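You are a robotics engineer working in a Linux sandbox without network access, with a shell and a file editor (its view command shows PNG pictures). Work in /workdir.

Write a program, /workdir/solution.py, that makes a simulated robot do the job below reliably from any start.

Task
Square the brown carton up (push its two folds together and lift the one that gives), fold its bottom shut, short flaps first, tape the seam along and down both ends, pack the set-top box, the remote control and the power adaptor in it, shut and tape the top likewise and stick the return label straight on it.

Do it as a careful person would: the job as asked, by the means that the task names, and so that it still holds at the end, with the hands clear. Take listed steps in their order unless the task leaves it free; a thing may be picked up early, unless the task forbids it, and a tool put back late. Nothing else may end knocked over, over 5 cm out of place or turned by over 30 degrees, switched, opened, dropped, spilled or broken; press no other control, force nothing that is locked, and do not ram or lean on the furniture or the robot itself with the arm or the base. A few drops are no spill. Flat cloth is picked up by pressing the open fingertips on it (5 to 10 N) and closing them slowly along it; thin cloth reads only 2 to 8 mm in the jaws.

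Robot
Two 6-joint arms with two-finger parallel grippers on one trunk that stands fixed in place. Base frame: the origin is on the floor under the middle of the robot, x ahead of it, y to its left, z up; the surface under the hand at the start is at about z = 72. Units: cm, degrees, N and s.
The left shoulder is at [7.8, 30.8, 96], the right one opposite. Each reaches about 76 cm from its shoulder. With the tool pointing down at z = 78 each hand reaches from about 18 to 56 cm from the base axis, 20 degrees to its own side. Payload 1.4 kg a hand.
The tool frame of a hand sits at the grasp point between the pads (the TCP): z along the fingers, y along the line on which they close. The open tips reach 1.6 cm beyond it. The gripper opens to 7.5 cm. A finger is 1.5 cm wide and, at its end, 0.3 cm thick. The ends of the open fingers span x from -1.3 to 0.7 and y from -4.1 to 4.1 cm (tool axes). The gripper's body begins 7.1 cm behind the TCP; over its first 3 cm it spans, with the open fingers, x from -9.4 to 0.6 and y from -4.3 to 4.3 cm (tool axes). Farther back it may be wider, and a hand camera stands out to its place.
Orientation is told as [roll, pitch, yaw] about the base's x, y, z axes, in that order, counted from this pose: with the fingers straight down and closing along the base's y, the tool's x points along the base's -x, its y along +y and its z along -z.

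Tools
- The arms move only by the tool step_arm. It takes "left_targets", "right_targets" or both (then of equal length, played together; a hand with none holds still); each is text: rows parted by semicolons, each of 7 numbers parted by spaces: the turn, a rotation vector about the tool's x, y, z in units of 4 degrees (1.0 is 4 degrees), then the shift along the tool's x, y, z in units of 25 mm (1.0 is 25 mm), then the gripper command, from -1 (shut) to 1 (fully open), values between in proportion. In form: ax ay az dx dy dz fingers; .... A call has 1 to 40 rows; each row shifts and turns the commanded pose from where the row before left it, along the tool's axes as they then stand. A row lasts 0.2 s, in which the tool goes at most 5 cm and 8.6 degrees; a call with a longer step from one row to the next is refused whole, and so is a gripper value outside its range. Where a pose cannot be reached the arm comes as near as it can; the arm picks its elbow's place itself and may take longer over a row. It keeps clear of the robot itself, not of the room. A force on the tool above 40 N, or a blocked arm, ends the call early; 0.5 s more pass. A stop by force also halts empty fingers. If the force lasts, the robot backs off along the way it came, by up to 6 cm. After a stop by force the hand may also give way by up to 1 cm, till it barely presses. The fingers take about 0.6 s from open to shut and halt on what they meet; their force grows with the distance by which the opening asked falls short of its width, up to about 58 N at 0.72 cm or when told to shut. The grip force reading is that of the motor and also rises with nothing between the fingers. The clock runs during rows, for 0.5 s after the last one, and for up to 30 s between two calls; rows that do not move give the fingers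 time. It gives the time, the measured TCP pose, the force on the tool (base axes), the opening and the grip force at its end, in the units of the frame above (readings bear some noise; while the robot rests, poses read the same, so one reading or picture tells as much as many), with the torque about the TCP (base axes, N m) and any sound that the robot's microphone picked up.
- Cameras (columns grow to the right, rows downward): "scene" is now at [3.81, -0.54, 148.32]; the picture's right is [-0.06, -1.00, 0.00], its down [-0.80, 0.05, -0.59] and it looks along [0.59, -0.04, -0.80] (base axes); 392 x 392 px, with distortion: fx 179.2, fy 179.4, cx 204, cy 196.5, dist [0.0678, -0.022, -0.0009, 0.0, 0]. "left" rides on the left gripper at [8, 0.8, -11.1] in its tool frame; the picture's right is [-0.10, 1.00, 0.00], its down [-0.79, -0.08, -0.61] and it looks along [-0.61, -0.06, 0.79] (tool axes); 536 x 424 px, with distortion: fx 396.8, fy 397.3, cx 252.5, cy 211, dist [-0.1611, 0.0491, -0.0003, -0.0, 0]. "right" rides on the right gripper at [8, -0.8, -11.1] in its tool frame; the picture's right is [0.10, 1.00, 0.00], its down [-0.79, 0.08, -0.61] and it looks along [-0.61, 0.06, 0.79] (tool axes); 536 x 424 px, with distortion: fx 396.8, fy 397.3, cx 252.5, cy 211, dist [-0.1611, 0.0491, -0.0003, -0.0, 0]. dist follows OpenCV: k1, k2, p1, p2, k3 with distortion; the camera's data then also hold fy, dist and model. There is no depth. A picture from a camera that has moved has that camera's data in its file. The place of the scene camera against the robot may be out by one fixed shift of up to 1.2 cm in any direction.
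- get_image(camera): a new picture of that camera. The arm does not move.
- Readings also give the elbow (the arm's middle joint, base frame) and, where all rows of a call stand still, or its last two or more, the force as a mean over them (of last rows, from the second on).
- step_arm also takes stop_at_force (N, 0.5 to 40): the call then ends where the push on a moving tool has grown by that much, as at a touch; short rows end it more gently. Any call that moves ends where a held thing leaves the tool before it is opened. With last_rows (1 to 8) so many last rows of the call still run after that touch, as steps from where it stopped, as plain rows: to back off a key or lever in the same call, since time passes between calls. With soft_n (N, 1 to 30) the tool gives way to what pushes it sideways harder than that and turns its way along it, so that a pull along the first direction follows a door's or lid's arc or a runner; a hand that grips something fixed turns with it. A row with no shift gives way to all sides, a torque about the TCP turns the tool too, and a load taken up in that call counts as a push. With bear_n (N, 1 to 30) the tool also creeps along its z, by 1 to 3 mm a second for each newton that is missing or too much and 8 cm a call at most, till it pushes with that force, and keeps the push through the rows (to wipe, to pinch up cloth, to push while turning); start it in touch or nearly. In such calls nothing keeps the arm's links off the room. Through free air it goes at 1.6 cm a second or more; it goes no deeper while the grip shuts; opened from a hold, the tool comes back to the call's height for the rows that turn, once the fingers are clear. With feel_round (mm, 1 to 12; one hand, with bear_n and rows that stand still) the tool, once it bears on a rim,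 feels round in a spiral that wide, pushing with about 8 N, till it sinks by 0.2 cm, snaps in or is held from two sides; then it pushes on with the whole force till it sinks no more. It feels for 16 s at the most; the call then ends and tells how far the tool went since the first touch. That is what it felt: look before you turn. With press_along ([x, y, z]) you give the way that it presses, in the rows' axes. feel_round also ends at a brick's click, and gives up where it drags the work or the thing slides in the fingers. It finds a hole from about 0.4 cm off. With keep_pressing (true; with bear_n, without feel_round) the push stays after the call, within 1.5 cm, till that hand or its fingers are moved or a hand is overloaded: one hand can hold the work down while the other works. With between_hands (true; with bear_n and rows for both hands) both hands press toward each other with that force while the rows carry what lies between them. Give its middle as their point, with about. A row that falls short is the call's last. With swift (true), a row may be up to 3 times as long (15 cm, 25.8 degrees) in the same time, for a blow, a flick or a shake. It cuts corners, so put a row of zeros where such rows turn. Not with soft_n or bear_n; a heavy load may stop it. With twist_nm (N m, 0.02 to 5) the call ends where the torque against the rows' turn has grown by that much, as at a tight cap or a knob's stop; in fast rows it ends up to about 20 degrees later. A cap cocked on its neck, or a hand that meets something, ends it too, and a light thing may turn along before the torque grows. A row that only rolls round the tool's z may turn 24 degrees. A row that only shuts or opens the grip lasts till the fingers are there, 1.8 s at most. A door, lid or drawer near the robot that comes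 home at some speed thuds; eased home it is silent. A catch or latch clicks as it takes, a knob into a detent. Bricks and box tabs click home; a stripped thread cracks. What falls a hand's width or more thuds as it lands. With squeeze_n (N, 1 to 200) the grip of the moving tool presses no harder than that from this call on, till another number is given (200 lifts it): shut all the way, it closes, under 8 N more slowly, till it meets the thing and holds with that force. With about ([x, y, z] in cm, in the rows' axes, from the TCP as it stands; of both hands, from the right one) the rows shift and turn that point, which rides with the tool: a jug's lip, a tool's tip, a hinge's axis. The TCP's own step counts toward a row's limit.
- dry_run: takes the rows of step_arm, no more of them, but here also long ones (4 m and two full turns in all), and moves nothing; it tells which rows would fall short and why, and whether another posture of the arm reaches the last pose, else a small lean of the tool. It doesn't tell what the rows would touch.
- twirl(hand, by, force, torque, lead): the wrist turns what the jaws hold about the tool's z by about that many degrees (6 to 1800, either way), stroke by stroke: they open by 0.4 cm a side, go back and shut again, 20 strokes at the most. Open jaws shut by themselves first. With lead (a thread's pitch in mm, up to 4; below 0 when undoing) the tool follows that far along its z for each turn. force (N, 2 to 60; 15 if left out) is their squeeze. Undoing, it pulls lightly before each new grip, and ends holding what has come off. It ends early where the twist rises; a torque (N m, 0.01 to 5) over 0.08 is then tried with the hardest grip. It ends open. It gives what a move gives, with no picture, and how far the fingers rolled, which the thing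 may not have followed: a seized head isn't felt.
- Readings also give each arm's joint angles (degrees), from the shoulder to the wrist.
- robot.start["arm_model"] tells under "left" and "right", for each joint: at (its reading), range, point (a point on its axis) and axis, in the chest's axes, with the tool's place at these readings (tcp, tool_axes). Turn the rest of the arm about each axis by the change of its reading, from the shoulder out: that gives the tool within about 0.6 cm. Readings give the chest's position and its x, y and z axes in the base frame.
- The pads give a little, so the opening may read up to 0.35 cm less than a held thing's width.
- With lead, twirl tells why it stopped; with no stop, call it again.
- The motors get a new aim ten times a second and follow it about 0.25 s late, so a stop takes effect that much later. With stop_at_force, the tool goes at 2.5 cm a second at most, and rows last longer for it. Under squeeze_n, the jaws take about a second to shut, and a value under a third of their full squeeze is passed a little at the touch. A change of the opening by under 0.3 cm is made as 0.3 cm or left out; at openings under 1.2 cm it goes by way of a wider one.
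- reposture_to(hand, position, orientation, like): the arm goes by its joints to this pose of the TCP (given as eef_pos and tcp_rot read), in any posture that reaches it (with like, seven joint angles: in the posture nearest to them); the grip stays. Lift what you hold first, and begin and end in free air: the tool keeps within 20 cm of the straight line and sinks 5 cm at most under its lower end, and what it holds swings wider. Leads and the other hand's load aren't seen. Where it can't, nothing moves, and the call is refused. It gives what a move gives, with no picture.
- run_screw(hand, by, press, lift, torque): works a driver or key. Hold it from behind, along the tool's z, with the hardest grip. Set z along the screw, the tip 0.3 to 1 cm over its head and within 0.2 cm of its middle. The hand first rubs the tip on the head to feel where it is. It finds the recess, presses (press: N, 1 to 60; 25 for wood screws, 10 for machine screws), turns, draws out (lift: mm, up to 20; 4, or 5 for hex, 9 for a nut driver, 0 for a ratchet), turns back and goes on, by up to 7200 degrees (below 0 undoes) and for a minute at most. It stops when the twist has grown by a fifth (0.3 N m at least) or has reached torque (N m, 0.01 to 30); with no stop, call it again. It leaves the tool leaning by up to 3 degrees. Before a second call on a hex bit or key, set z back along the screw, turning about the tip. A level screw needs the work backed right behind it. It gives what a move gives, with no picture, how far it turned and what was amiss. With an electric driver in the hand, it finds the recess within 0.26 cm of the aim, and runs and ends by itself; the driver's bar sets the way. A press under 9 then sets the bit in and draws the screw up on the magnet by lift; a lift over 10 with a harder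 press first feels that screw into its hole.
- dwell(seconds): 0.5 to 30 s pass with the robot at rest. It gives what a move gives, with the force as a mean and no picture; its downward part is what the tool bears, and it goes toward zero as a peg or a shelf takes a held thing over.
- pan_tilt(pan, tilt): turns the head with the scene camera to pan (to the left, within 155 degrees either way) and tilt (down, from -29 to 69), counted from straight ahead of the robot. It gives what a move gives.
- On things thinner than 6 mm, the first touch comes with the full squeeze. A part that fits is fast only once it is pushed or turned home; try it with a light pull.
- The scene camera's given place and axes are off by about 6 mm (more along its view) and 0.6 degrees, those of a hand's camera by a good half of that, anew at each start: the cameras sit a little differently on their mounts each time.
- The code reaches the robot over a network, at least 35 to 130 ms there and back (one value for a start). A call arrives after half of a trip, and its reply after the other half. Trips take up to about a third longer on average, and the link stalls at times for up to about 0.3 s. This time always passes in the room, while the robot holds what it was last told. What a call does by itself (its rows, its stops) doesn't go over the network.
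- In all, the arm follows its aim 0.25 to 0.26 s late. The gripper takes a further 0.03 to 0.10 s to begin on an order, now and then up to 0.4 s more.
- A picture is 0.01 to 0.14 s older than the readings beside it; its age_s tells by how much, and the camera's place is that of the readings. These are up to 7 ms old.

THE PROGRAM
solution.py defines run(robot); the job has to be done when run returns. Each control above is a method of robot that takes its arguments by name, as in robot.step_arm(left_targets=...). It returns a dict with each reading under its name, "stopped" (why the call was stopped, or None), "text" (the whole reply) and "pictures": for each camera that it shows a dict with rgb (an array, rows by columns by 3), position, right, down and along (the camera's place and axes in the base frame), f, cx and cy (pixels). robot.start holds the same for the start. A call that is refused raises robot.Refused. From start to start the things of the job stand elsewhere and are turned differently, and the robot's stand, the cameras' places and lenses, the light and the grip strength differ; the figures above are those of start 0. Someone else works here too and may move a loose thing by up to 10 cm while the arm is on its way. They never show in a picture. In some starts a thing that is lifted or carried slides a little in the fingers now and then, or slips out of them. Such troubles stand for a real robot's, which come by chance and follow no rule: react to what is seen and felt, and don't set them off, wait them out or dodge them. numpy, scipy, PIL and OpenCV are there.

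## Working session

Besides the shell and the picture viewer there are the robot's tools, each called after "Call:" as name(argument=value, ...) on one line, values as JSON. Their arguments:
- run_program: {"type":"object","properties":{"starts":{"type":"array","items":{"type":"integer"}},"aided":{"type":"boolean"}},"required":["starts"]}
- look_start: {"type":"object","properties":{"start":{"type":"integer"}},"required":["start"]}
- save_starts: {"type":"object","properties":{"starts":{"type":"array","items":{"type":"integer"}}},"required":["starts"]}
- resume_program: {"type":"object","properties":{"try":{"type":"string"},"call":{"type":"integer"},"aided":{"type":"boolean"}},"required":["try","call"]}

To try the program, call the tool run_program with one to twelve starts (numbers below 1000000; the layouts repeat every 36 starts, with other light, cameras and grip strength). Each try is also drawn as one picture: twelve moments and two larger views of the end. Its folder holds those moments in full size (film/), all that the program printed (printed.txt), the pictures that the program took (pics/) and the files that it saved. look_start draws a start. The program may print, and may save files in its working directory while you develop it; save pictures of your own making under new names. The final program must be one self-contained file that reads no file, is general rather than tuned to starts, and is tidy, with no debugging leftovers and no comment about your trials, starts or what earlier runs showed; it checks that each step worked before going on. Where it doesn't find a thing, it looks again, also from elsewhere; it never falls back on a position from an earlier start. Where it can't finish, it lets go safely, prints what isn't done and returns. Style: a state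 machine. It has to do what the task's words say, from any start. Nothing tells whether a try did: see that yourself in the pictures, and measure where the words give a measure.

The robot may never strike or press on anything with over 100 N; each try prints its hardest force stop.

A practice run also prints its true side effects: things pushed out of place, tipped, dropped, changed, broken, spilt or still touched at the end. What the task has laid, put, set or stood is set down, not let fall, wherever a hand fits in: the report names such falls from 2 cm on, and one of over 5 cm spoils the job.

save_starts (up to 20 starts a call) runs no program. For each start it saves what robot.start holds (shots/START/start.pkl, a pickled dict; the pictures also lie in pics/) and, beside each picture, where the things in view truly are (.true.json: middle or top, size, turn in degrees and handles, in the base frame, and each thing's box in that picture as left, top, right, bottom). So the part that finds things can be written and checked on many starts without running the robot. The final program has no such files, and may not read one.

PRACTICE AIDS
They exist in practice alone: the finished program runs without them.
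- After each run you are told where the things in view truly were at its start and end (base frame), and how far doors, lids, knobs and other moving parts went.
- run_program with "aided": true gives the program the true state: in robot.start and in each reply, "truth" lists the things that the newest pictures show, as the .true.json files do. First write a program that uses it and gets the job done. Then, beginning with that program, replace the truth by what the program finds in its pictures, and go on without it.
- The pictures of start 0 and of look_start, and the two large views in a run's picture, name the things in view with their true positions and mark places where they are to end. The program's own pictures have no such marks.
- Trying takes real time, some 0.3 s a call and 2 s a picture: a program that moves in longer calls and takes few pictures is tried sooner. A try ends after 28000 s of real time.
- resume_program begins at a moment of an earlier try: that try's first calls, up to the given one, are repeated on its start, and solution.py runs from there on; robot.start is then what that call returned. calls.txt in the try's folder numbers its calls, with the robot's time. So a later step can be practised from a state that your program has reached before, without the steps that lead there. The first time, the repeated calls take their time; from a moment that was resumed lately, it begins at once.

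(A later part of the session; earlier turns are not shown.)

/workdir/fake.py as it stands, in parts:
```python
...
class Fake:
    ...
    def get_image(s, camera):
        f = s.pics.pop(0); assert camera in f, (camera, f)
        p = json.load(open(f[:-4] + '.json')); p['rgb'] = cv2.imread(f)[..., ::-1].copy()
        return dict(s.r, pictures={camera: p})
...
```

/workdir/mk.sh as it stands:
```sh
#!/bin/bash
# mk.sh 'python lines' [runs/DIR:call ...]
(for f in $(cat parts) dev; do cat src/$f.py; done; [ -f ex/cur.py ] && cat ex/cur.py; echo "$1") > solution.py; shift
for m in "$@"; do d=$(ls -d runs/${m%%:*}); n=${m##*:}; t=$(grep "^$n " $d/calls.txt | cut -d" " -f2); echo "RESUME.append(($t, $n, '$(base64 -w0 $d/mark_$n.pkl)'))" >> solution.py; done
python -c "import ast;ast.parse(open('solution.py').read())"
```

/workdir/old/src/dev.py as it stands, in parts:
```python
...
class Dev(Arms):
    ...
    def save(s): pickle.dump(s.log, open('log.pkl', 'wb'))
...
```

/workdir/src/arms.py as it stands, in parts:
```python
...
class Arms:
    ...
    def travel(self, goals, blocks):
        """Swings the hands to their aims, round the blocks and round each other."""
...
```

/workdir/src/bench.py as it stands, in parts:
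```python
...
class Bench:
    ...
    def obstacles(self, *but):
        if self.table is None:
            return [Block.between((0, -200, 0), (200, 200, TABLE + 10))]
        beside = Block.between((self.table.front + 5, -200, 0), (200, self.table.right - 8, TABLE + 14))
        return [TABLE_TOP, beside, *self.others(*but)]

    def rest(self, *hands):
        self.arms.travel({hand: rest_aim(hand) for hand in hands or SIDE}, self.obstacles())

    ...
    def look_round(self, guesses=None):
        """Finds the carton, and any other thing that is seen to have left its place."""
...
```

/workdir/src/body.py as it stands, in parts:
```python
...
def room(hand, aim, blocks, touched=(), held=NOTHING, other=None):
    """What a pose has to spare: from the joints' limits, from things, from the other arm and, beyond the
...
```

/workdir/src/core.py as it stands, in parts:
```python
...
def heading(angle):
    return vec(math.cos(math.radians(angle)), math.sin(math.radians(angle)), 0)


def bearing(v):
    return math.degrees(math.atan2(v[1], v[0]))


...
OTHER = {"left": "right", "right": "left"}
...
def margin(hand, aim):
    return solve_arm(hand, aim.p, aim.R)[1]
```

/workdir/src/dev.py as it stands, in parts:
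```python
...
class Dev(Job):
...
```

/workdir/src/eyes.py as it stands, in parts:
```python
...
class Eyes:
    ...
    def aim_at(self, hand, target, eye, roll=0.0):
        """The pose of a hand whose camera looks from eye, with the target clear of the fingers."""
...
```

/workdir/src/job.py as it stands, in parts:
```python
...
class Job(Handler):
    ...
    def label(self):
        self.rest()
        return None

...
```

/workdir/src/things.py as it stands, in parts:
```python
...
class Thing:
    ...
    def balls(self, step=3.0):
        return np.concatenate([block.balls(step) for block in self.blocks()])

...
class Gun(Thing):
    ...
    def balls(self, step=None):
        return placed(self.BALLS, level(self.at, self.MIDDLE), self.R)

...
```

```bash
cd /workdir && cat src/things.py src/dev.py; cat ex/l1.py | head -120
```

```text
# ---------------------------------------------------------------- the things of the job

def sheet(x0, x1, half_width, z0, z1):
    return [(x0, -half_width, z0), (x1, -half_width, z1), (x1, half_width, z1), (x0, half_width, z0)]


def neutral(view):
    """Grey, black and white, as against the green table and the brown card."""
    shade = 1 - ramp(view.light, 0.15, 0.55)
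    pinkness, warmth = view.pinkness + 0.06 * shade, view.warmth - 0.14 * shade
    return ramp(pinkness, 0.03, 0.075) * ramp(-warmth, -0.11, -0.06) * ramp(view.warmth, -0.22, -0.15)


def white_look(view, point):
    """Printed white near a point, lit or in shadow: neutral and about as bright as the brightest thing close by."""
    def square(size):
        return np.ones((2 * round(0.5 * size * view.focal[0] / norm(point - view.at)) + 1,) * 2)

    light = cv2.morphologyEx(view.light, cv2.MORPH_CLOSE, square(0.8))
    likeness = neutral(view) * ramp(light / (cv2.dilate(light, square(2.5)) + 0.01), 0.6, 0.8) * ramp(light, 0.55, 0.8)
    return Look(view, likeness, np.log(light + 0.1) + 3 * view.pinkness)


class Thing:
    """A thing on the table: where it stands, its outline and bulk in its own frame, and how it looks."""

    name, yaws, spread = "", range(0, 180, 6), (2.0, 2.0, 8.0)
    height, floor, footing = TABLE, TABLE, 6.0

    def __init__(self, at=(50, -15, 0), yaw=0.0):
        self.at, self.yaw, self.known = level(at), yaw, False

    @property
    def R(self):
        return turn(Z, self.yaw)

    def but(self, **changes):
        other = copy.copy(self)
        vars(other).update(changes)
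        return other

    def shifted(self, numbers):
        """A copy, changed by the numbers of a fit."""
        return self.but(at=self.at + level(numbers), yaw=self.yaw + numbers[2])

    def outline(self):
        return np.concatenate([block.faces() for block in self.bulk()])

    def faces(self):
        return self.at + self.outline() @ self.R.T

    def blocks(self):
        return [block.placed(self.at, self.R) for block in self.bulk()]

    def balls(self, step=3.0):
        return np.concatenate([block.balls(step) for block in self.blocks()])

    def towards(self, other, share):
        return self.but(at=self.at + share * (other.at - self.at), yaw=self.yaw + share * (other.yaw - self.yaw))

    def way_from(self, other):
        """How far its corners lie from those of another placing."""
        return float(np.linalg.norm(self.faces() - other.faces(), axis=-1).max())


class Card(Thing):
    name = "carton"

    def look(self, view):
        return Look(view, ramp(view.warmth, 0.12, 0.19) * ramp(view.redness, 0.075, 0.115), view.warm)


class FlatCarton(Card):
    """Its x runs from the fold that stays down to the fold that gives."""

    yaws, height, footing = range(-170, 10, 3), 73.3, 12.0

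    def outline(self):
        return np.array([sheet(-18.5, -3.5, 11.9, 72.75, 73.27), sheet(-3.5, 18.5, 12.4, 73.3, 73.3),
                         sheet(-18.5, 3.5, 12.4, 72.35, 72.35), sheet(3.5, 18.5, 11.9, 72.35, 72.85)])

    def bulk(self):
        return [Block.between((-18.5, -12.4, TABLE), (18.5, 12.4, 73.3))]


class Carton(Card):
    """The squared carton. Its x runs along the seams; each tumble takes it a quarter turn away from the robot.

    The flaps of the end that is up, or comes up next, are told in the order -x, +x, near, far: 0 is open, 90 shut."""

    LENGTH, WIDTH, DEPTH, SHORT_FLAP, LONG_FLAP = 22.1, 15.6, 9.6, 7.1, 7.6
    MIDDLES = (79.8, 84.45, 79.8, 77.15)
    OUTWARD = (-X, X, Y, -Y)

    def __init__(self, at, yaw):
        super().__init__(at, yaw)
        self.tumbles, self.skew, self.flaps, self.spread = 0, 0.0, np.zeros(4), (2.0, 2.0, 6.0, 12.0)

    yaws = property(lambda self: self.yaw + np.arange(-40, 41, 5.0))
    height = property(lambda self: self.MIDDLES[self.tumbles])
    footing = property(lambda self: (7.0, 10.0, 14.0, 9.5)[self.tumbles])
    centre = property(lambda self: level(self.at, self.height))
    rim = property(lambda self: self.centre + self.DEPTH / 2 * Z)
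    taped = property(lambda self: self.tumbles > 1 or self.flaps.min() == 90)
    along = property(lambda self: heading(self.yaw))
    away = property(lambda self: heading(self.yaw - 90))

    def shifted(self, numbers):
        other = super().shifted(numbers)
        if len(numbers) > 3 and not self.taped:
            other.skew = self.skew + numbers[3]
        return other

    def tumbled(self):
        return self.but(tumbles=self.tumbles + 1, skew=0.0 if self.taped else self.skew, flaps=np.zeros(4))

    def outline(self):
        half, faces = vec(self.LENGTH, self.WIDTH, self.DEPTH) / 2, []
        for k, out in enumerate(self.OUTWARD):
            edge, side = half * out, half * np.cross(Z, out)
            faces.append([edge - side - half * Z, edge + side - half * Z, edge + side + half * Z, edge - side + half * Z])
            for up, angle in ((Z, self.flaps[k]), (-Z, 0 if self.tumbles < 2 else 90)):
                cos, sin, _ = heading(angle)
                hinge, flap = edge + half * up + 0.2 * sin * up, (self.SHORT_FLAP if k < 2 else self.LONG_FLAP) * (cos * up - sin * out)
                faces.append([hinge - side, hinge + side, hinge + side + flap, hinge - side + flap])
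        (cos, sin, _), lying = heading(self.skew), 1 - self.tumbles % 2
        faces = np.array(faces) @ np.array([X, (-sin, cos, 0), Z]) @ turn(X, -90 * lying).T
        return faces + (self.height - lying * half[1] * (1 - cos)) * Z

    def bulk(self):
        corners = self.outline().reshape(-1, 3)
        return [Block.between(corners.min(0), corners.max(0))]

    def top_in(self, view):
        """What a view shows on top of the carton: an "open" mouth, a "taped" seam or "plain" card."""
        block = self.blocks()[0]
        pixels = view.project(block.centre + np.array([[(x, y, block.size[2] / 2) for x in range(-8, 9, 2)]
                                                       for y in (-1, 0, 1, -5, -4, 4, 5)]) @ block.R.T)
        warmth = sample(view.warmth, pixels)
        if np.percentile(sample(view.light, pixels), 20) < 0.25:
            return "open"
        return "taped" if np.median(warmth[:3]) - np.median(warmth[3:]) > 0.17 else "plain"

    def body(self):
        """The upright carton without its flaps."""
        return Block(self.centre, (self.LENGTH, self.WIDTH, self.DEPTH), self.R)

    def hinge(self, k):
        """The middle of a flap's hinge, the way out over its wall, and the flap's length."""
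        out = self.R @ self.OUTWARD[k]
        return self.rim + out * (self.LENGTH if k < 2 else self.WIDTH) / 2, out, self.SHORT_FLAP if k < 2 else self.LONG_FLAP


class Item(Thing):
    """One of the things to pack: a box, known by its top face."""

    size, jut, weight, middle = vec(0, 0, 0), 0.0, 1.0, Z

    @property
    def height(self):
        return self.floor + self.size[2]

    def outline(self):
        length, width = self.size[:2] / 2
        return np.array([sheet(-length, length, width, self.height, self.height)])

    def bulk(self):
        return [Block((self.floor + self.size[2] / 2) * Z, self.size + 2 * self.jut * X)]

    def look(self, view):
        return Look(view, neutral(view), view.pinkness)

    @property
    def width(self):
        return self.size[1]

    def holds(self):
        """The TCP's places and the tool's frames, in the thing's own frame, at which it can be pinched."""
        for side, lean, flip in itertools.product((0, 8, -8), (0, 12, -12, 25, -25, 40, -40, 55, -55), (1, -1)):
            R = axes(leaning(X, lean, Y, side), flip * X)
            depth = min(2.0, self.size[2] - 0.45 - abs(R[2, 0]) - 3 * abs(R[2, 1]))
            if depth > 0.8:
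                yield (self.size[2] - depth) * Z + (0.8 * R[0, 2]) * X - R @ TIP, R


class SetTopBox(Item):
    name, size, weight = "set-top box", vec(11, 5.6, 2.8), 1.5

    def look(self, view):
        return Look(view, neutral(view) * ramp(-view.light, -1.05, -0.8), view.pinkness - 0.2 * view.light)


class Remote(Item):
    name, size, weight = "remote control", vec(13.5, 3.8, 2), 0.8


class Adaptor(Item):
    """Its prongs jut out of one end."""

    name, size, jut, weight = "power adaptor", vec(6.2, 4.2, 3), 1.7, 0.8

    def look(self, view):
        return white_look(view, level(self.at, self.height))


class Gun(Thing):
    """The tape gun on its side; its x runs from the handle to the roller."""

    name, yaws, height, spread = "tape gun", range(-90, 90, 4), 75.5, (2.0, 2.0, 5.0)
    BALLS = np.array([*[(a, -1.7, 0, 1.8) for a in range(-14, -1, 2)], (9, -2.5, 0, 3.2), (13.5, -4.5, 0, 2.7),
                      *[(*(vec(4.1, 1.1, z) + 4.2 * heading(a)), 1.1) for a in range(0, 360, 30) for z in (-1.8, 1.8)]])
    MIDDLE, ROLLER, HANDLE = 74.9, vec(14.15, -5.1, 0), vec(-5, -1.7, -0.3)
    TAPING = axes(leaning(-X, 15), X)
    width, weight, middle = 2.2, 5.0, vec(1.5, 0.1, 2.9)

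    def holds(self):
        """The hold for taping, then those for carrying."""
        for R in (self.TAPING, *(axes(leaning(-X, lean), -X) for lean in (0, 12, 24, 36))):
            yield self.HANDLE + (self.MIDDLE - TABLE) * Z, R

    def balls(self, step=None):
        return placed(self.BALLS, level(self.at, self.MIDDLE), self.R)

    def outline(self):
        hub = [np.array(sheet(-3.4, 3.4, 1.4, 77.4, 77.4)) @ turn(Z, a).T + (4.1, 1.1, 0) for a in range(0, 180, 45)]
        return np.r_[Block((-7.8, -1.85, self.MIDDLE), (12.8, 2.1, 2.6)).faces(), hub]

    def bulk(self):
        return [Block((-8.3, -1.7, self.MIDDLE), (14, 2.6, 3)), Block((4.1, 1.1, self.MIDDLE), (10.4, 10.4, 5.8)),
                Block((11.5, -3.2, self.MIDDLE), (8, 6.5, 5.8))]

    def look(self, view):
        return Look(view, ramp(-view.warmth, 0.15, 0.3), -view.warm)


class Feeder(Thing):
    """Stands for the label on the feeder; its x runs from the label's free end into the feeder."""

    name, yaws, height, spread = "label feeder", range(-90, 90, 4), 79.5, (2.0, 2.0, 5.0)

    def outline(self):
        return np.array([sheet(-5, 5, 3, self.height, self.height)])

    def bulk(self):
        return [Block.between((-2.9, -6, TABLE), (9.2, 6, self.height))]

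    def look(self, view):
        return white_look(view, level(self.at, self.height))


class Table:
    """The edges of the table and the leaflet that stands at its back."""

    def __init__(self, view):
        spots = plan_spots(TABLE)
        green = view.open & (np.abs(view.pinkness) < 0.05) & (np.abs(view.warmth) < 0.05) & (view.light > 0.55)
        top = spots[patches(plan(view, green, TABLE), 100)]
        self.front, self.right = np.percentile(top[:, :2], 0.1, axis=0)
        self.back, self.left = np.percentile(top[:, :2], 99.9, axis=0)
        paper = plan(view, neutral(view) * (view.light > 0.6) * view.open, TABLE)
        paper = spots[patches(paper * (self.inside(spots) > 0.5) * (spots[..., 0] > self.front + 38), 150)]
        foot = paper[paper[:, 0] < paper[:, 0].min() + 8]
        self.leaflet = Block.between((foot[:, 0].min() - 0.5, foot[:, 1].min() - 1, TABLE), (120, foot[:, 1].max() + 1, 104))

    def inside(self, points):
        """How far points lie within the edges."""
        x, y = points[..., 0], points[..., 1]
        return np.min([x - self.front, self.back - x, self.left - y, y - self.right], 0)


def patches(image, area):
    """The patches of a plan that cover at least so many square centimetres."""
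    mask = cv2.morphologyEx((image > 0.5).astype(np.uint8), cv2.MORPH_OPEN, np.ones((4, 4)))
    _, labels, stats, _ = cv2.connectedComponentsWithStats(mask)
    found = (labels > 0) & (stats[labels, cv2.CC_STAT_AREA] * PLAN_STEP ** 2 >= area)
    if not found.any():
        raise Trouble("the table is not in sight")
    return found


def fitted(thing, looks, reaches=(2.5, 1.5, 1.0, 0.7, 0.5)):
    """The thing, set onto its edges in the looks."""
    def model(numbers):
        faces = thing.shifted(numbers).faces()
        return [look.view.local(faces) for look in looks]

    return thing.shifted(fit_edges(looks, model, thing.spread, reaches, 0.15)[0])


def searched(thing, look, allowed):
    """The thing at the place on the table where it fits a look best."""
    for _ in range(2):
        turned = {yaw: (thing.at, thing.shifted((0, 0, yaw - thing.yaw)).faces()) for yaw in thing.yaws}
        at, yaw = search_plan(look, turned, thing.height, allowed)
        thing = thing.shifted((*(at - thing.at)[:2], yaw - thing.yaw))
    return thing


import pickle, base64, time, io, zlib
np.set_printoptions(precision=2, suppress=True, linewidth=200)
def f1(v): return ' '.join('%.1f' % x for x in np.ravel(v))
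def to_rpy(R): return Rotation.from_matrix(R @ DOWN).as_euler("xyz", degrees=True)
def frame(T):
    g = lambda n: T.get('brown carton ' + n if n else 'brown carton')
    u = next(vec(*g(n)['axis']) * s for n, s in (('back bottom flap', 1), ('front bottom flap', -1), ('back top flap', -1), ('front top flap', 1)) if g(n))
    v = next(-vec(*g(n)['axis']) for n in ('left wall', 'back wall', 'right wall') if g(n))
    u = unit(u); v = unit(v - (v @ u) * u); w = np.cross(u, v)
    cs = [vec(*g(n)['centre']) + o for n, o in (('left wall', 10.85 * u), ('right wall', -10.85 * u)) if g(n)] or [vec(*g(n)['centre']) + o for n, o in (('back wall', -7.6 * w), ('', 7.6 * w)) if g(n)]
    return np.mean(cs, 0), u, v, w
class Spy:
    def __init__(s, robot, n=0): s._r, s.n, s.start, s.T, s.log = robot, n, robot.start, {}, []
    def __getattr__(s, k):
        f = getattr(s._r, k)
        def g(*a, **kw):
            s.n += 1; r = f(*a, **kw)
            if r.get('truth'): s.T = {t['name']: t for t in r['truth']}; s.log.append((s.n, s.T))
            if r.get('stopped'): print('STOP', s.n, r['stopped'])
            for l in r.get('text', '').split('\n'):
                if 'out of reach' in l or 'heard' in l: print('  #%d' % s.n, l[:90])
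            s.last = r
            return r
        return g
class Plain(pickle.Pickler):
    def reducer_override(s, o):
        if isinstance(o, Spy): return str, ('ROBOT',)
        if type(o).__module__ == Aim.__module__ and not isinstance(o, type) and hasattr(o, '__dict__') and not callable(o): return dict, ({'__cls': type(o).__name__, '__d': o.__dict__},)
        return NotImplemented
def revive(o, robot, seen=None):
    seen = {} if seen is None else seen
    if isinstance(o, str) and o == 'ROBOT': return robot
    if isinstance(o, dict):
        if '__cls' in o:
            if id(o) not in seen:
                seen[id(o)] = x = object.__new__(globals()[o['__cls']]); x.__dict__.update(revive(o['__d'], robot, seen))
                if isinstance(x, Block): x.__init__(x.centre, x.size, x.R)
            return seen[id(o)]
        return {k: revive(v, robot, seen) for k, v in o.items()}
    if isinstance(o, (list, tuple)): return type(o)(revive(v, robot, seen) for v in o)
    return o
RESUME = []
STOP_AT = None; TRACE = SLOW = ()
class Dev(Job):
    def say(s, *a): print(*a, flush=True)
    def true_carton(s):
        T = s.arms.robot.T
        try: c, u, v, w = frame(T)
        except Exception: return '?'
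        g = lambda n: T.get('brown carton ' + n, {}).get('now')
        sk = g('left wall') or g('right wall') or 180 - (g('back wall') or 180)
        if isinstance(s.carton, FlatCarton):
            if 'brown carton inside' not in T: return 'flat? w%.0f' % sk
            t = T['brown carton inside']; return 'flat e[%s %.1f] w%.0f' % (f1((s.carton.at - vec(*t['top']) - 4.2 * heading(t['yaw'] + 90) - 7.5 * heading(t['yaw']) - s.gauge)[:2]), s.carton.yaw - t['yaw'], sk)
        end = 'bottom' if s.carton.tumbles < 2 else 'top'
        fl = ','.join('-' if g(f'{n} {end} flap') is None else '%.0f' % g(f'{n} {end} flap') for n in ('left', 'right', 'front', 'back'))
        return 'T%d @%.0f,%.0f,%.0f e[%s %.1f] w%.0f/%.0f f%s' % (s.carton.tumbles, *s.carton.at[:2], s.carton.yaw, f1(s.carton.centre - c - s.gauge), wrap(s.carton.yaw - bearing(u), 180), sk, 90 + s.carton.skew, fl)
    def go(s, ways, **o):
        try: super().go(ways, **o)
        finally:
            if s.name in TRACE:
                last = {h: w[-1] if isinstance(w, list) else w for h, w in ways.items()}
                s.say(s.arms.robot.n, ' | '.join('%s z%.1f d[%s] P[%s] F[%s] r%.0f' % (h[0], s.arms.now(h).tip[2], f1(s.arms.now(h).p + s.arms.now(h).R @ a.at - a.point), ' '.join('%.0f' % x for x in a.push), ' '.join('%.0f' % x for x in s.arms.reply[h + '_force']), norm(rotvec(s.arms.now(h).R @ a.R.T))) for h, a in last.items()))
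    def through(s, stops, **o):
        if s.name in SLOW:
            for x in stops: s.go(x, **{k: v for k, v in o.items() if k != 'hold'}); s.arms.robot.get_image(camera='scene'); s.say('   ', s.tilt())
        else: super().through(stops, **o)
    def tilt(s):
        try: c, u, v, w = frame(s.arms.robot.T); return 'c[%s] v[%s] %s' % (f1(c + s.gauge), f1(v), s.true_carton().split(' w')[1])
        except Exception: return '?'
    def inbox(s):
        T = s.arms.robot.T; c = s.carton
        return ' '.join('%s[%s %.0f]' % (t.name[:3], f1(np.array([c.along, c.away, Z]) @ (vec(*T[t.name]['centre']) + s.gauge - level(c.at, TABLE))), wrap(T[t.name]['yaw'] - c.yaw, 180)) for t in s.items if t.name in T and t.floor > TABLE)
    def step(s, state):
        s.name = name = state.__name__; n = s.arms.robot.n
        b = io.BytesIO(); Plain(b).dump((s, name)); open('mark_%d.pkl' % n, 'wb').write(zlib.compress(b.getvalue()))
        s.count[name] = s.count.get(name, 0) + 1
        if any(x in (name, (name, s.count[name])) for x in (STOP_AT if isinstance(STOP_AT, list) else [STOP_AT])): return None
        try: return super().step(state)
        finally:
            if name == 'survey' and 'brown carton inside' in s.arms.robot.T:
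                t = s.arms.robot.T['brown carton inside']; s.gauge = level(s.carton.at - vec(*t['top']) - 4.2 * heading(t['yaw'] + 90) - 7.5 * heading(t['yaw'])); s.say('gauge', f1(s.gauge[:2]))
            elif s.arms.robot.T and name == 'pack': s.say('%d pack:' % n, s.true_carton(), s.inbox())
            elif s.arms.robot.T: s.say('%d %s:' % (n, name), s.true_carton())
            else: s.say('%d %s' % (n, name), end='; ')
def run(robot):
    spy = Spy(robot)
    for t, n, blob in RESUME:
        if abs(robot.start['t'] - t) < 0.3 or len(RESUME) == 1:
            spy.n = n; job, name = revive(pickle.loads(zlib.decompress(base64.b64decode(blob))), spy); job.arms.reply = robot.start; job.count = {}
            return job.run(getattr(job, name))
    job = Dev(spy); job.gauge = np.zeros(3); job.count = {}
    job.run(job.survey)
def lab(d, cam=None, tag=''):
    T = d.T(cam); n = d.now('left')
    print(tag, 'tip[%s] o%.2f F[%s]' % (f1(n.tip), d.opening('left'), f1(d.force('left'))), {k: v for k, v in T.get('return label', {}).items() if k in ('centre', 'yaw', 'tilt', 'size')})
def run(robot):
    d = Dev(robot); T = d.T('scene'); L = T['return label']; c, t, n = pose(d)
    f = turn(Z, L['yaw'] + 90) @ X; end = vec(*L['centre']) - 5 * f
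    z = unit(f - 0.2 * Z); R = max((axes(z, s * np.cross(Z, f)) for s in (1, -1)), key=lambda R: margin('left', tip_at(end, R)))
    a = tip_at(end + 1.7 * f, R, 3.0); print(margin('left', a), to_rpy(R))
    d.move(d.aim['left'].but(8 * Z)); d.swing(a.but(-6 * f + 6 * Z), Aim((30, -40, 97), DOWN)); d.move(a.but(-4 * f)); d.settle('left'); lab(d, 'left')
    d.move(a, speed=1); d.settle('left'); lab(d, 'left'); d.grip('left', 0); lab(d, 'left'); d.mark('pinch')
    for s in (1, 3, 6, 9, 12):
        d.move(a.but(-s * f + 0.1 * s * Z, gap=0), speed=0.7); lab(d, 'left' if s in (3, 12) else None, s)
    d.move(a.but(-12 * f + 16 * Z, gap=0)); lab(d, 'left'); d.view('scene'); d.mark('peeled')
```

View /workdir/runs/070_start14/film.png

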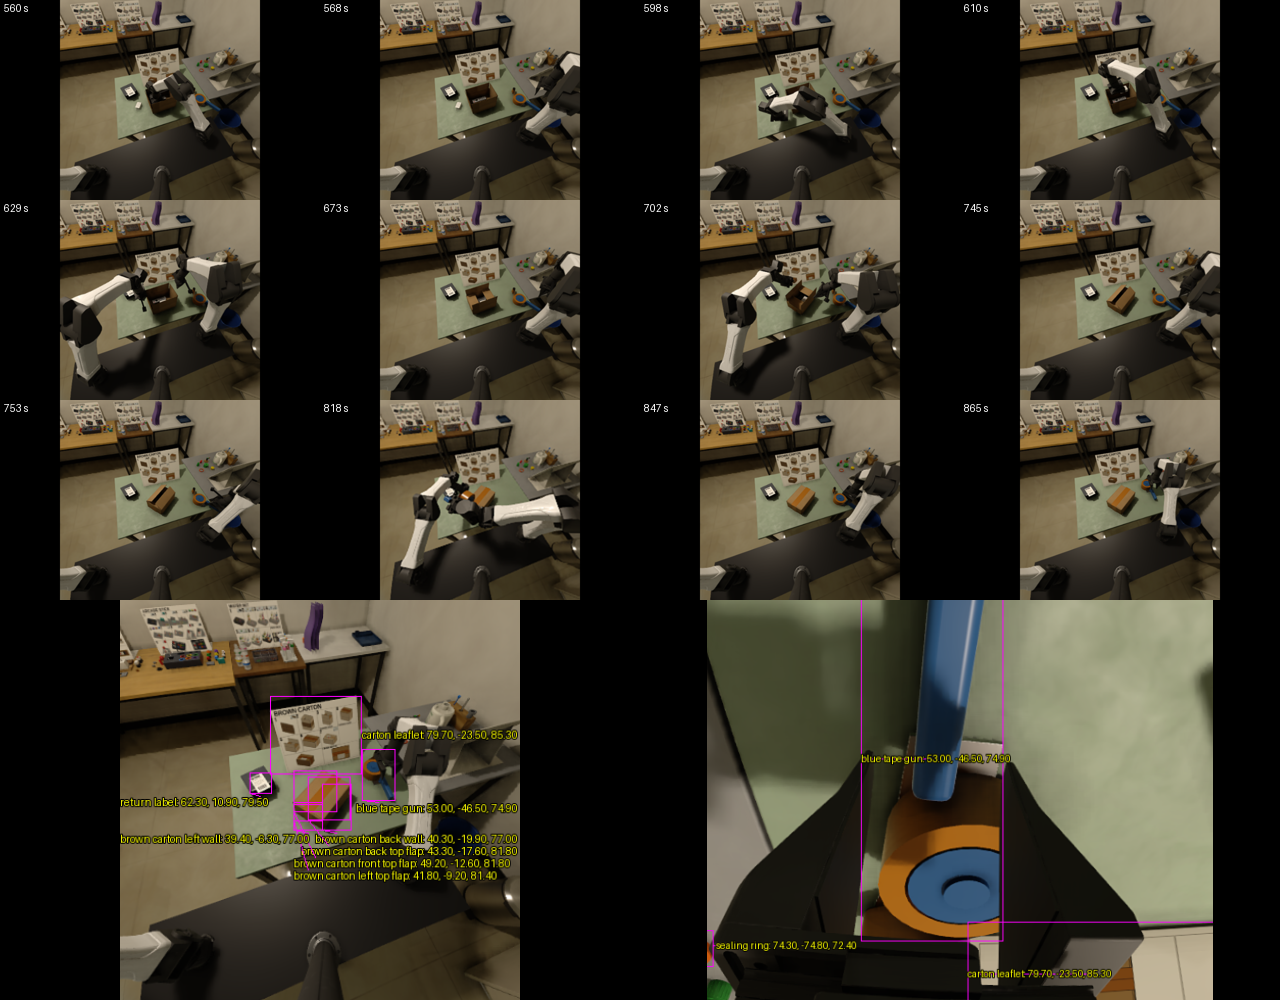

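```bash
cd /workdir && cat src/cam.py src/eyes.py; sed -n 450,485p runs/070_start14/calls.txt | cut -c1-150; ls runs/070_start14/pics | tail -30
```

```text
# ---------------------------------------------------------------- pictures

def ramp(value, low, high):
    return np.clip((value - low) / (high - low), 0, 1)


class View:
    """A picture freed of distortion, with its camera. The columns of R are its right, its down and the line of sight."""

    def __init__(self, picture):
        self.at = np.asarray(picture["position"], float)
        u, _, vt = np.linalg.svd(np.column_stack([picture["right"], picture["down"], picture["along"]]))
        self.R = u @ vt
        self.focal, self.middle = vec(picture["f"], picture.get("fy", picture["f"])), vec(picture["cx"], picture["cy"])
        K = np.r_[np.c_[np.diag(self.focal), self.middle], [Z]]
        rgb = np.asarray(picture["rgb"], np.float32)
        maps = cv2.initUndistortRectifyMap(K, vec(*picture.get("dist", np.zeros(5))), None, K, rgb.shape[1::-1], cv2.CV_32FC1)
        self.rgb = np.maximum(cv2.remap(rgb, *maps, cv2.INTER_CUBIC), 0)
        self.open = cv2.remap(np.ones(rgb.shape[:2], np.float32), *maps, cv2.INTER_LINEAR) > 0.99

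    def local(self, points):
        return (points - self.at) @ self.R

    def pixels(self, local):
        return local[..., :2] / np.maximum(local[..., 2:], 0.5) * self.focal + self.middle

    def project(self, points):
        return self.pixels(self.local(points))

    def rays(self, pixels):
        """Lines of sight in the camera's own axes."""
        return np.concatenate([(pixels - self.middle) / self.focal, np.ones_like(pixels[..., :1])], -1)

    def on_level(self, pixels, z):
        rays = self.rays(np.asarray(pixels, float)) @ self.R.T
        return self.at + rays * (z - self.at[2]) / np.minimum(rays[..., 2:], -1e-3)

    def spots(self, z):
        """The point of a level that each pixel shows."""
        return self.on_level(np.stack(np.indices(self.open.shape)[::-1], -1), z)

    def shape(self, pixel_groups):
        """Mask of the convex hulls of groups of pixels."""
        mask = np.zeros(self.open.shape, np.uint8)
        for pixels in pixel_groups:
            corners = np.round(16 * np.clip(pixels.reshape(-1, 2), -2000, 2500)).astype(np.int32)
            cv2.fillConvexPoly(mask, cv2.convexHull(corners), 1, shift=4)
        return mask > 0

    def without(self, ball_groups, pad):
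        """The same view with all that these bodies cover left out."""
        ring, groups = np.array([heading(a)[:2] for a in range(0, 360, 45)]), []
        for balls in ball_groups:
            local = self.local(balls[:, :3])
            ahead = local[:, 2] > 1.5
            if ahead.any():
                radius = (balls[ahead, 3] + pad) * self.focal[0] / local[ahead, 2]
                groups.append(self.pixels(local[ahead])[:, None] + radius[:, None, None] * ring)
        rest = copy.copy(self)
        rest.open = self.open & ~self.shape(groups)
        return rest

    def table_colour(self):
        """The colour of the lit table top: the greenest that is common where the table must be."""
        spot, rgb = self.spots(TABLE), cv2.GaussianBlur(self.rgb, (0, 0), 1) + 1
        colours = rgb[self.open & (rgb[..., 1] > 50) & (np.abs(spot[..., :2] - (56, -22)) < (20, 34)).all(-1)]
        if len(colours) < 300:
            return None
        redness = np.log(colours[:, 0] / colours[:, 1])
        steps = np.arange(-0.5, 0.5, 0.01)
        counts = np.array([(np.abs(redness - step) < 0.025).sum() for step in steps])
        first = int(np.argmax(counts > 0.2 * counts.max()))
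        colours = colours[np.abs(redness - steps[first + counts[first:first + 8].argmax()]) < 0.03]
        return np.median(colours[colours[:, 1] >= np.median(colours[:, 1])], 0)

    def balance(self, table_colour):
        """Works out the colour measures, in which the lit table is a neutral 1."""
        self.rgb = self.rgb / table_colour.astype(np.float32)
        r, g, b = np.moveaxis(cv2.GaussianBlur(self.rgb, (0, 0), 0.5), -1, 0)
        self.light, self.warm = (r + g + b) / 3, r - b
        self.warmth, self.redness = (r - b) / (r + b + 0.12), (r - g) / (r + g + 0.12)
        self.pinkness = (r + b - 2 * g) / (2 * g + 0.12)


def sample(image, pixels):
    pixels = pixels.astype(np.float32)
    return cv2.remap(image.astype(np.float32), pixels[..., 0], pixels[..., 1], cv2.INTER_LINEAR)


class Look:
    """How a kind of thing shows in a view: how like it each pixel is, and a measure that steps at its edge."""

    def __init__(self, view, likeness, contrast):
        self.view, self.likeness, self.contrast = view, likeness.astype(np.float32), contrast
        self.votes = np.where(view.open, 2 * self.likeness - 1, 0).astype(np.float32)

    def cover(self, faces):
        return self.view.shape(self.view.project(faces))

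    def score(self, faces):
        """The votes within an outline, weighted by the size of a pixel on the table."""
        return float(self.votes[self.cover(faces)].sum() * ((self.view.at[2] - TABLE) / self.view.focal[0]) ** 2)

    def agreement(self, faces):
        """Which share of an outline is in sight, and how well it is filled by the thing and only just."""
        inside = self.cover(faces)
        width = 2 * max(2, round(0.08 * math.sqrt(inside.sum()))) + 1
        ring = (cv2.dilate(inside.astype(np.uint8), np.ones((width, width))) > 0) & ~inside & self.view.open
        seen = inside & self.view.open
        filled = self.likeness[seen].sum() / (seen.sum() + self.likeness[ring].sum() + 1)
        return seen.sum() / (inside.sum() + 1), float(filled)

    def edges(self, faces, reach, shares):
        """For points on the outline of faces (camera axes): which are usable, their normals and the edge's pixels."""
        view = self.view
        points = edge_points(faces, shares)
        pixels = view.pixels(points)
        along = view.pixels(points + 0.01 * (np.roll(faces, -1, 1) - faces)[:, :, None]) - pixels
        normals = along[..., ::-1] * (1, -1) / (np.linalg.norm(along, axis=-1, keepdims=True) + 1e-9)
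        inward = view.pixels(points + 0.01 * (faces.mean(1)[:, None, None] - points)) - pixels
        normals *= -np.sign((normals * inward).sum(-1, keepdims=True))
        pixels, normals = pixels.reshape(-1, 2), normals.reshape(-1, 2)
        usable = ~pierces(view.rays(pixels + 0.3 * normals), faces) & (points[..., 2].ravel() > 3)
        offsets = np.arange(-reach - 3, reach + 3.1, 0.5)
        lines = pixels[:, None] + offsets[:, None] * normals[:, None]
        like, contrast, seen = (sample(image, lines) for image in (self.likeness, self.contrast, view.open))
        window = lambda image, a, b: sum(image[:, 6 + k:len(offsets) - 6 + k] for k in range(a, b + 1)) / (b - a + 1)
        step = np.maximum(window(contrast, -3, -1) - window(contrast, 1, 3), 0)
        gate = ramp(window(like, -6, -2) - window(like, 2, 6), 0.15, 0.6) * (window(seen, -6, 6) > 0.99)
        strength = step * gate / (1 + (offsets[6:-6] / reach) ** 2)
        peak = strength.argmax(1)
        near = np.abs(np.arange(strength.shape[1]) - peak[:, None]) <= 3
        found = (near * step ** 3 * offsets[6:-6]).sum(1) / ((near * step ** 3).sum(1) + 1e-12)
        usable &= (gate[np.arange(len(peak)), peak] > 0.5) & (strength.max(1) > 0.01) & (seen[:, len(offsets) // 2] > 0.99)
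        return usable, normals[usable], (pixels + found[:, None] * normals)[usable]


def edge_points(faces, shares):
    return faces[:, :, None] + shares[:, None] * (np.roll(faces, -1, 1) - faces)[:, :, None]


def pierces(rays, faces):
    """Whether rays from the origin go through any of the parallelograms."""
    frames = np.stack([faces[:, 0], faces[:, 1] - faces[:, 0], faces[:, 3] - faces[:, 0]], -1)
    k = np.einsum("fij,nj->nfi", np.linalg.pinv(frames), rays)
    return ((k[..., 1:] > 0) & (k[..., 1:] < k[..., :1])).all(-1).any(1)


def fit_edges(looks, model, spread, reaches, noise, start=None):
    """Fits numbers, each about 0 with its spread, so that the outlines of model(numbers) lie on the looks' edges.

    The model gives faces in each camera's axes. Reach and noise are in cm at the thing. Returns the numbers,
    how uncertain they still are, and for each look how many edge points agree."""
    spread, shares = np.asarray(spread, float), np.linspace(0.06, 0.94, 9)
    x = np.zeros(len(spread)) if start is None else start / spread
    for reach in reaches:
        faces = model(x * spread)
        scales = [look.view.focal[0] / max(8, np.median(f[..., 2])) for look, f in zip(looks, faces)]
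        edges = [look.edges(f, max(2, round(reach * scale)), shares) for look, f, scale in zip(looks, faces, scales)]

        def misses(x):
            return [((look.view.pixels(edge_points(f, shares).reshape(-1, 3)[usable]) - target) * normals).sum(1) / scale
                    for look, f, scale, (usable, normals, target) in zip(looks, model(x * spread), scales, edges)]

        parts = misses(x)
        miss = np.concatenate(parts)
        slope = np.array([np.concatenate(misses(x + 1e-3 * e)) - miss for e in np.eye(len(x))]).T / 1e-3
        share = np.concatenate([np.full(len(part), 8 / max(len(part), 20)) for part in parts]) / noise ** 2
        step = np.zeros(len(x))
        for width in (2 * reach, reach / 2, reach / 4, reach / 5):
            weight = share / (1 + ((miss + slope @ step) / width) ** 2) ** 2
            normal = slope.T @ (weight[:, None] * slope) + np.eye(len(x))
            step = -np.linalg.solve(normal, slope.T @ (weight * miss) + x)
        x = x + step
    return x * spread, np.sqrt(np.diag(np.linalg.inv(normal))) * spread, [int((np.abs(m) < 0.35).sum()) for m in misses(x)]


PLAN_CORNER, PLAN_STEP, PLAN_SHAPE = vec(100, 45, 0), 0.4, (220, 320)


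def plan_spots(z):
    """The places that the pixels of a plan of the table stand for."""
    rows, cols = np.indices(PLAN_SHAPE)
    return level(PLAN_CORNER, z) - PLAN_STEP * (rows[..., None] * X + cols[..., None] * Y)


def plan(view, image, z):
    return sample(image, view.project(plan_spots(z)))


def search_plan(look, outlines, z, allowed):
    """Where on the table an outline fits best. The outlines are faces about a middle: {yaw: (middle, faces)}."""
    view, best = look.view, (-np.inf, None, None)
    votes = plan(view, look.votes, z)
    for yaw, (middle, faces) in outlines.items():
        spots = np.clip((level(middle, z) - view.on_level(view.project(faces), z))[..., 1::-1], -45, 45) / PLAN_STEP
        half = int(np.abs(spots).max()) + 5
        inside = np.zeros((2 * half + 1,) * 2, np.uint8)
        for face in spots:
            cv2.fillConvexPoly(inside, np.round(16 * (face + half)).astype(np.int32), 1, shift=4)
        pattern = 1.5 * inside - 0.5 * cv2.dilate(inside, np.ones((7, 7)))
        score = np.where(allowed, cv2.filter2D(votes, -1, pattern, borderType=cv2.BORDER_CONSTANT), -np.inf)
        row, col = np.unravel_index(score.argmax(), score.shape)
        if score[row, col] > best[0]:
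            best = (score[row, col], PLAN_CORNER - PLAN_STEP * vec(row, col, 0), float(yaw))
    return best[1:]


# ---------------------------------------------------------------- the cameras

class Eyes:
    """Takes pictures and places them in the one frame that the cameras and the arms share."""

    FIX_SPREAD = {"scene": (0.5, 0.5, 0.6, 0.4, 0.4, 0.4), "left": (0.2,) * 3 + (0.25,) * 3, "right": (0.2,) * 3 + (0.25,) * 3}
    OFFSET_SPREAD = (1, 1, 1, 3, 2, 2)

    def __init__(self, arms):
        self.arms, self.mount, self.colour = arms, {}, {}
        self.fix = {camera: np.zeros(6) for camera in self.FIX_SPREAD}
        for hand in SIDE:
            view, (p, R) = View(arms.robot.start["pictures"][hand]), arms.reading(hand)
            self.mount[hand] = (R.T @ (view.at - p), R.T @ view.R)

    def told(self, camera, view):
        """What the robot tells of a camera's place: the pose itself, or the arm's joint angles."""
        if camera == "scene":
            return view.at, view.R
        at, R = self.mount[camera]
        return solve_arm(camera, view.at - view.R @ R.T @ at, view.R @ R.T)[0]

    def place(self, camera, told, fix, offset):
        if camera == "scene":
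            return told[0] + fix[:3], told[1] @ from_rotvec(fix[3:])
        (p, R), (at, mounted) = arm_pose(camera, told + offset), self.mount[camera]
        return p + R @ (at + fix[:3]), R @ mounted @ from_rotvec(fix[3:])

    def picture(self, camera):
        """A view in plain colours with the robot's own parts left out, and what was told of its place."""
        arms = self.arms
        view = View(arms.robot.get_image(camera=camera)["pictures"][camera])
        told = self.told(camera, view)
        view.at, view.R = self.place(camera, told, self.fix[camera], arms.offset.get(camera))
        for hand in SIDE:
            aim = arms.now(hand)
            parts, held = arm_parts(hand, aim), placed(arms.load[hand].balls, aim.p, aim.R)
            view = view.without(parts[:3], 0.35) if hand == camera else view.without(parts, 0.9)
            view = view.without([held], 0.6)
        return view, told

    def view(self, camera):
        view = self.picture(camera)[0]
        if camera not in self.colour:
            self.learn_colour(camera, [view])
        view.balance(self.colour[camera])
        return view

    def learn_colour(self, camera, views):
        colours = [colour for colour in (view.table_colour() for view in views) if colour is not None]
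        if not colours:
            raise Trouble(f"the {camera} camera does not see the table")
        self.colour[camera] = np.median(colours, 0)

    def aim_at(self, hand, target, eye, roll=0.0):
        """The pose of a hand whose camera looks from eye, with the target clear of the fingers."""
        along = unit(target - eye)
        right = unit(np.cross(Z, target - shoulder(hand)))
        right = unit(right - (right @ along) * along)
        camera = turn(along, roll) @ np.column_stack([right, np.cross(along, right), along]) @ turn(X, -9)
        R = camera @ self.mount[hand][1].T
        return Aim(eye - R @ self.mount[hand][0], R, WIDEST)

    def lookouts(self, hand, target, blocks, count, distances=(27, 40), slopes=(35, 85)):
        """Free poses from which a hand sees the target, as unlike each other as can be."""
        rng, found, other = np.random.default_rng(0), [], self.arms.balls(OTHER[hand])
        for _ in range(4000):
            way, slope = heading(bearing(shoulder(hand) - target) + rng.uniform(-80, 80)), heading(rng.uniform(*slopes))
            aim = self.aim_at(hand, target, target + rng.uniform(*distances) * (slope[0] * way + slope[1] * Z), rng.uniform(-70, 70))
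            if margin(hand, aim) > 8 and room(hand, aim, blocks, other=other) > 1.5:
                found.append(aim)
            if len(found) == 8 * count:
                break
        if len(found) < count:
            raise Trouble(f"the {hand} hand finds no place to look from")
        angles, picked = np.array([solve_arm(hand, aim.p, aim.R)[0] for aim in found]), [0]
        while len(picked) < count:
            picked.append(int(cdist(angles, angles[picked]).min(1).argmax()))
        return [found[k] for k in sorted(picked, key=lambda k: angles[k, 5])]

    def calibrate(self, flat, blocks):
        """Lets both hands look at the flat carton from many sides; finds the joints' offsets and the cameras' errors.

        Returns the carton as it lies in the shared frame, or None if the pictures do not agree."""
        arms, shots = self.arms, [("scene", *self.picture("scene"))]
        for hand in SIDE:
            for aim in self.lookouts(hand, level(flat.at, flat.height), blocks, 8):
                arms.travel({hand: aim}, blocks)
                shots.append((hand, *self.picture(hand)))
            arms.travel({hand: rest_aim(hand)}, blocks)
            self.learn_colour(hand, [view for camera, view, _ in shots if camera == hand])
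        shots.append(("scene", *self.picture("scene")))
        for camera, view, _ in shots:
            view.balance(self.colour[camera])
        looks = [flat.look(view) for _, view, _ in shots]
        if fitted(flat, looks[:1]).way_from(fitted(flat, looks[-1:], (4, 3, 2, 1, 0.6))) > 0.6:
            return None

        def unpack(numbers):
            parts = np.split(numbers[3:], 5)
            return dict(zip(self.FIX_SPREAD, parts)), dict(zip(SIDE, parts[3:]))

        def model(numbers):
            (fix, offset), faces = unpack(numbers), flat.shifted(numbers).faces()
            places = [self.place(camera, told, fix[camera], offset.get(camera)) for camera, _, told in shots]
            return [(faces - at) @ R for at, R in places]

        spread = np.concatenate([(2, 2, 3), *self.FIX_SPREAD.values(), self.OFFSET_SPREAD, self.OFFSET_SPREAD])
        numbers, _, agreeing = fit_edges(looks, model, spread, (6, 5, 4, 3, 2, 1.2, 0.8, 0.6, 0.6), 0.12)
        if min(sum(n >= 12 for n, shot in zip(agreeing, shots) if shot[0] == hand) for hand in SIDE) < 6:
            return None
        self.fix, arms.offset = unpack(numbers)
        for hand in SIDE:
            arms.resync(hand)
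        return flat.shifted(numbers)
450 765.2 s step_arm
451 770.5 s step_arm
452 771.3 s step_arm
453 772.1 s step_arm
454 772.8 s step_arm
455 772.9 s get_image
456 772.9 s get_image
457 774.6 s step_arm
458 775.4 s step_arm
459 776.1 s step_arm
460 778.3 s step_arm
461 782.7 s step_arm
462 788.9 s step_arm
463 791.2 s step_arm
464 794.2 s step_arm
465 795.0 s step_arm
466 795.8 s step_arm
467 796.5 s step_arm
468 798.1 s step_arm
469 806.7 s step_arm
470 810.7 s step_arm
471 812.4 s step_arm
472 817.8 s step_arm
473 820.4 s step_arm
474 829.2 s step_arm
475 830.1 s step_arm
476 831.3 s step_arm
477 832.1 s step_arm
478 833.1 s step_arm
479 834.5 s step_arm
480 835.8 s step_arm
481 837.2 s step_arm
482 842.2 s step_arm
483 842.2 s get_image
484 842.5 s get_image
485 843.7 s step_arm
472_left.json
472_left.png
473_right.json
473_right.png
491_scene.json
491_scene.png
495_scene.json
495_scene.png
496_right.json
496_right.png
498_scene.json
498_scene.png
499_right.json
499_right.png
509_scene.json
509_scene.png
510_left.json
510_left.png
538_scene.json
538_scene.png
539_scene.json
539_scene.png
543_scene.json
543_scene.png
544_right.json
544_right.png
546_scene.json
546_scene.png
547_right.json
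547_right.png
```

```bash
cd /workdir && cat ex/tape_trace.py; grep -n "heard\|#" runs/070_start14/printed.txt | head -30; cat > ex/cur.py <<'E'
def inspect(s):
    c = s.carton
    s.rest(); s.look_round()
    for hand, sgn in (('left', 1), ('right', -1)):
        target = c.centre + sgn * 11 * c.along + 1 * Z
        rng = np.random.default_rng(1); best = None
        for _ in range(6000):
            way = heading(bearing(sgn * c.along) + rng.uniform(-75, 75)); sl = heading(rng.uniform(15, 50))
            aim = s.eyes.aim_at(hand, target, target + rng.uniform(22, 34) * (sl[0] * way + sl[1] * Z), rng.uniform(-70, 70))
            if margin(hand, aim) > 5 and room(hand, aim, s.obstacles(), other=s.arms.balls(OTHER[hand])) > 1.0:
                sc = sl[0] * (way @ (sgn * c.along))
                if best is None or sc > best[0]: best = (sc, aim)
        print(hand, best and best[0])
        if best:
            s.arms.travel({hand: best[1]}, s.obstacles()); s.arms.robot.get_image(camera=hand); s.rest()
    print({k: v for k, v in s.arms.robot.T.items() if 'tape' in k and 'gun' not in k})
Dev.label = lambda s: inspect(s)
Dev.label.__name__ = 'label'
E
./mk.sh "" 070_start14:505
```

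```text
def _tilt(s):
    T = s.arms.robot.T; o = ''
    try: c, u, v, w = frame(T); c = c + s.gauge
    except Exception: c = s.carton.centre; o = '? '
    t, n = s.carton.along, s.carton.away; M = np.array([t, n, Z]); h = s.arms.now('right')
    o += 'rol[%s] c[%s]' % (f1(M @ (h.point - c)), f1(M @ (c - s.carton.centre)))
    g = T.get('blue tape gun')
    if g: o += ' gc[%s]' % f1(h.R.T @ (vec(*g['centre']) + s.gauge - h.p)) + (' h[%s]' % f1(h.R.T @ (vec(*g['handles'][0]) + s.gauge - h.p)) if 'handles' in g else '')
    return o + ' F[%s]' % f1(M @ s.arms.reply['right_force'])
Dev.tilt = _tilt
5:  #461 heard: rip, snap, rip, rip
6:  #462 heard: rip, rip, rip, rip
7:  #469 heard: rip, rip, rip
8:  #470 heard: rip, snap, rip
9:  #471 heard: snap
```

Call:
resume_program(try="070_start14", call=505, aided=true)

```text
start 14: the program ran to its end; ended at 893 s after 8 calls; force stops 0; side effects: none; picture: runs/071_start14/film.png
truly, at the start (base frame, cm): brown carton middle [41.0, -13.4, 72.2], turned -88.0 degrees; set-top box middle [30.5, 11.8, 73.4], turned 117.0 degrees; brown carton inside top [36.8, -13.5, 79.8], turned -88.0 degrees; remote control middle [44.9, 20.1, 73.0], turned 17.0 degrees; power adaptor middle [47.5, 6.9, 73.5], turned 150.0 degrees; return label middle [62.3, 10.9, 79.5], turned -73.0 degrees; brown carton front bottom flap middle [32.3, -13.7, 72.2], turned to 0.0 degrees (shut 90.0, open 0.0); brown carton left bottom flap middle [32.6, -10.2, 72.8], turned to 0.0 degrees (shut 90.0, open 0.0); brown carton left wall middle [40.8, -9.9, 72.8], turned to 2.0 degrees (shut 90.0, open 0.0); brown carton back bottom flap middle [32.9, -28.7, 73.1], turned to 0.0 degrees (shut 90.0, open 0.0); brown carton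 back wall middle [41.6, -28.4, 73.1], turned to 178.0 degrees (shut 90.0, open 0.0); brown carton front top flap middle [49.6, -13.0, 72.2], turned to 0.0 degrees (shut 90.0, open 0.0); brown carton left top flap middle [49.1, -9.5, 72.8], turned to 0.0 degrees (shut 90.0, open 0.0); brown carton back top flap middle [50.2, -28.0, 73.1], turned to 0.0 degrees (shut 90.0, open 0.0); blue tape gun middle [51.7, -46.1, 74.9], turned -2.0 degrees; label feeder middle [65.4, 11.8, 75.7], turned -73.0 degrees
truly, at the end (base frame, cm): brown carton middle [52.3, -10.3, 77.0], turned -53.0 degrees; return label middle [62.3, 10.9, 79.5], turned -73.0 degrees; blue tape gun middle [53.0, -46.5, 74.9], turned -5.0 degrees; brown carton back wall middle [40.3, -19.9, 77.0], turned to 91.3 degrees (shut 90.0, open 0.0); brown carton back top flap middle [43.3, -17.6, 81.8], turned to 90.1 degrees (shut 90.0, open 0.0); brown carton back bottom flap middle [43.3, -17.6, 72.2], turned to 90.0 degrees (shut 90.0, open 0.0)
truly, parts that move: brown carton front bottom flap turns from 90 (shut) to 0 (open) degrees: 0 at the start, 0 to 90.1 on the way, 90 at the end; brown carton left bottom flap turns from 90 (shut) to 0 (open) degrees: 0 at the start, 0 to 89.8 on the way, 89.7 at the end; brown carton left wall turns from 90 (shut) to 0 (open) degrees: 2 at the start, 2 to 88.7 on the way, 88.7 at the end; brown carton back bottom flap turns from 90 (shut) to 0 (open) degrees: 0 at the start, 0 to 90 on the way, 90 at the end; brown carton back wall turns from 90 (shut) to 0 (open) degrees: 178 at the start, 91.3 to 178 on the way, 91.3 at the end; brown carton front top flap turns from 90 (shut) to 0 (open) degrees: 0 at the start, 0 to 90.3 on the way, 90.3 at the end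; brown carton left top flap turns from 90 (shut) to 0 (open) degrees: 0 at the start, -1.4 to 149.1 on the way, 90.4 at the end; brown carton back top flap turns from 90 (shut) to 0 (open) degrees: 0 at the start, -0.5 to 90.3 on the way, 90.1 at the end
left 0.9647448285827158
right 0.7269362956259099
{}
505 label: T3 @45,-15,129 e[-0.3 0.6 0.2 0.9] w89/90 f-,90,-,90
```

```bash
cd /workdir && ls runs/071_start14/pics | tail; python - <<'E'
from PIL import Image
import glob
fs=sorted(glob.glob('runs/071_start14/pics/*.png'))
fs=[f for f in fs if 'scene' not in f][-2:]
print(fs)
im=Image.new('RGB',(536*2,424))
for i,f in enumerate(fs): im.paste(Image.open(f).rotate(180),(536*i,0))
im.save('v/a.png')
E
```

```text
568_scene.json
568_scene.png
570_left.json
570_left.png
573_right.json
573_right.png
['runs/071_start14/pics/570_left.png', 'runs/071_start14/pics/573_right.png']
```

View /workdir/v/a.png

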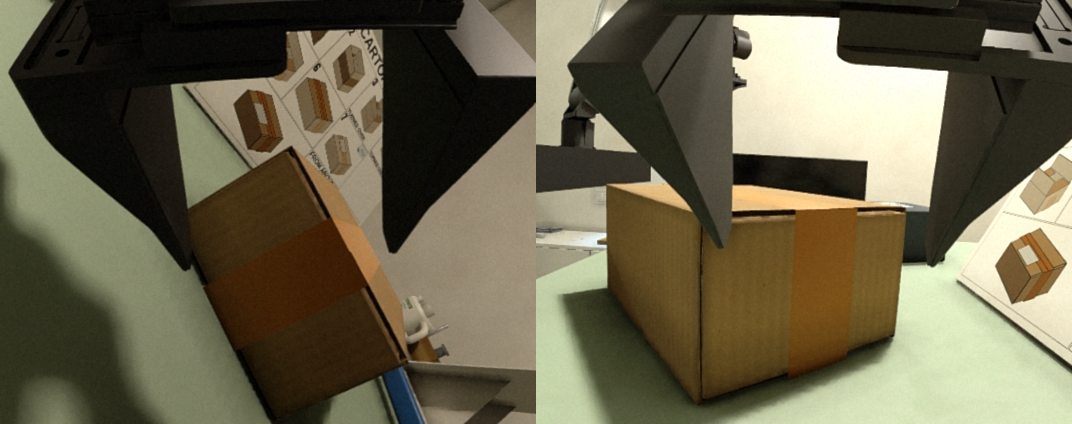

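```bash
cd /workdir && cp ex/cur.py ex/inspect.py && cp ex/tape_trace.py ex/cur.py && python - <<'E'
import re
s=open('ex/cur.py').read()
s+='''
TAPE_UP = ((-15, -0.8, -10, 0, 0), (-12.6, -0.8, -10, 1, 0), (-12.4, -0.8, -10, 4.5, 0), (-12.4, 0.6, -10, 4.5, 0), (-12.4, 2, -10, 4.5, 0), (-12.4, 3.4, -10, 4.5, 0), (-12.4, 4.8, -10, 4, 0), (-12, 6.4, -10, 1, 0))
TAPE_DOWN = ((7, 6.3, 10, 0, 6), (10.8, 6.3, 22, 0, 5), (11.4, 6.4, 28, 0, 0), (13.2, 6, 38, 0, 0), (13.4, 3.3, 46, 0, 0),
             (12.4, 3.3, 47, -3, 0), (12.4, 3, 47, -4.5, 1), (12.4, 1, 48, -4.5, 2), (12.4, -1, 48, -4.5, 2))
'''
open('ex/cur.py','w').write(s)
E
./mk.sh "STOP_AT=['return_gun',('tape',2)]; TRACE=(); SLOW=('tape',)" 070_start14:436
```

```text
(no output)
```

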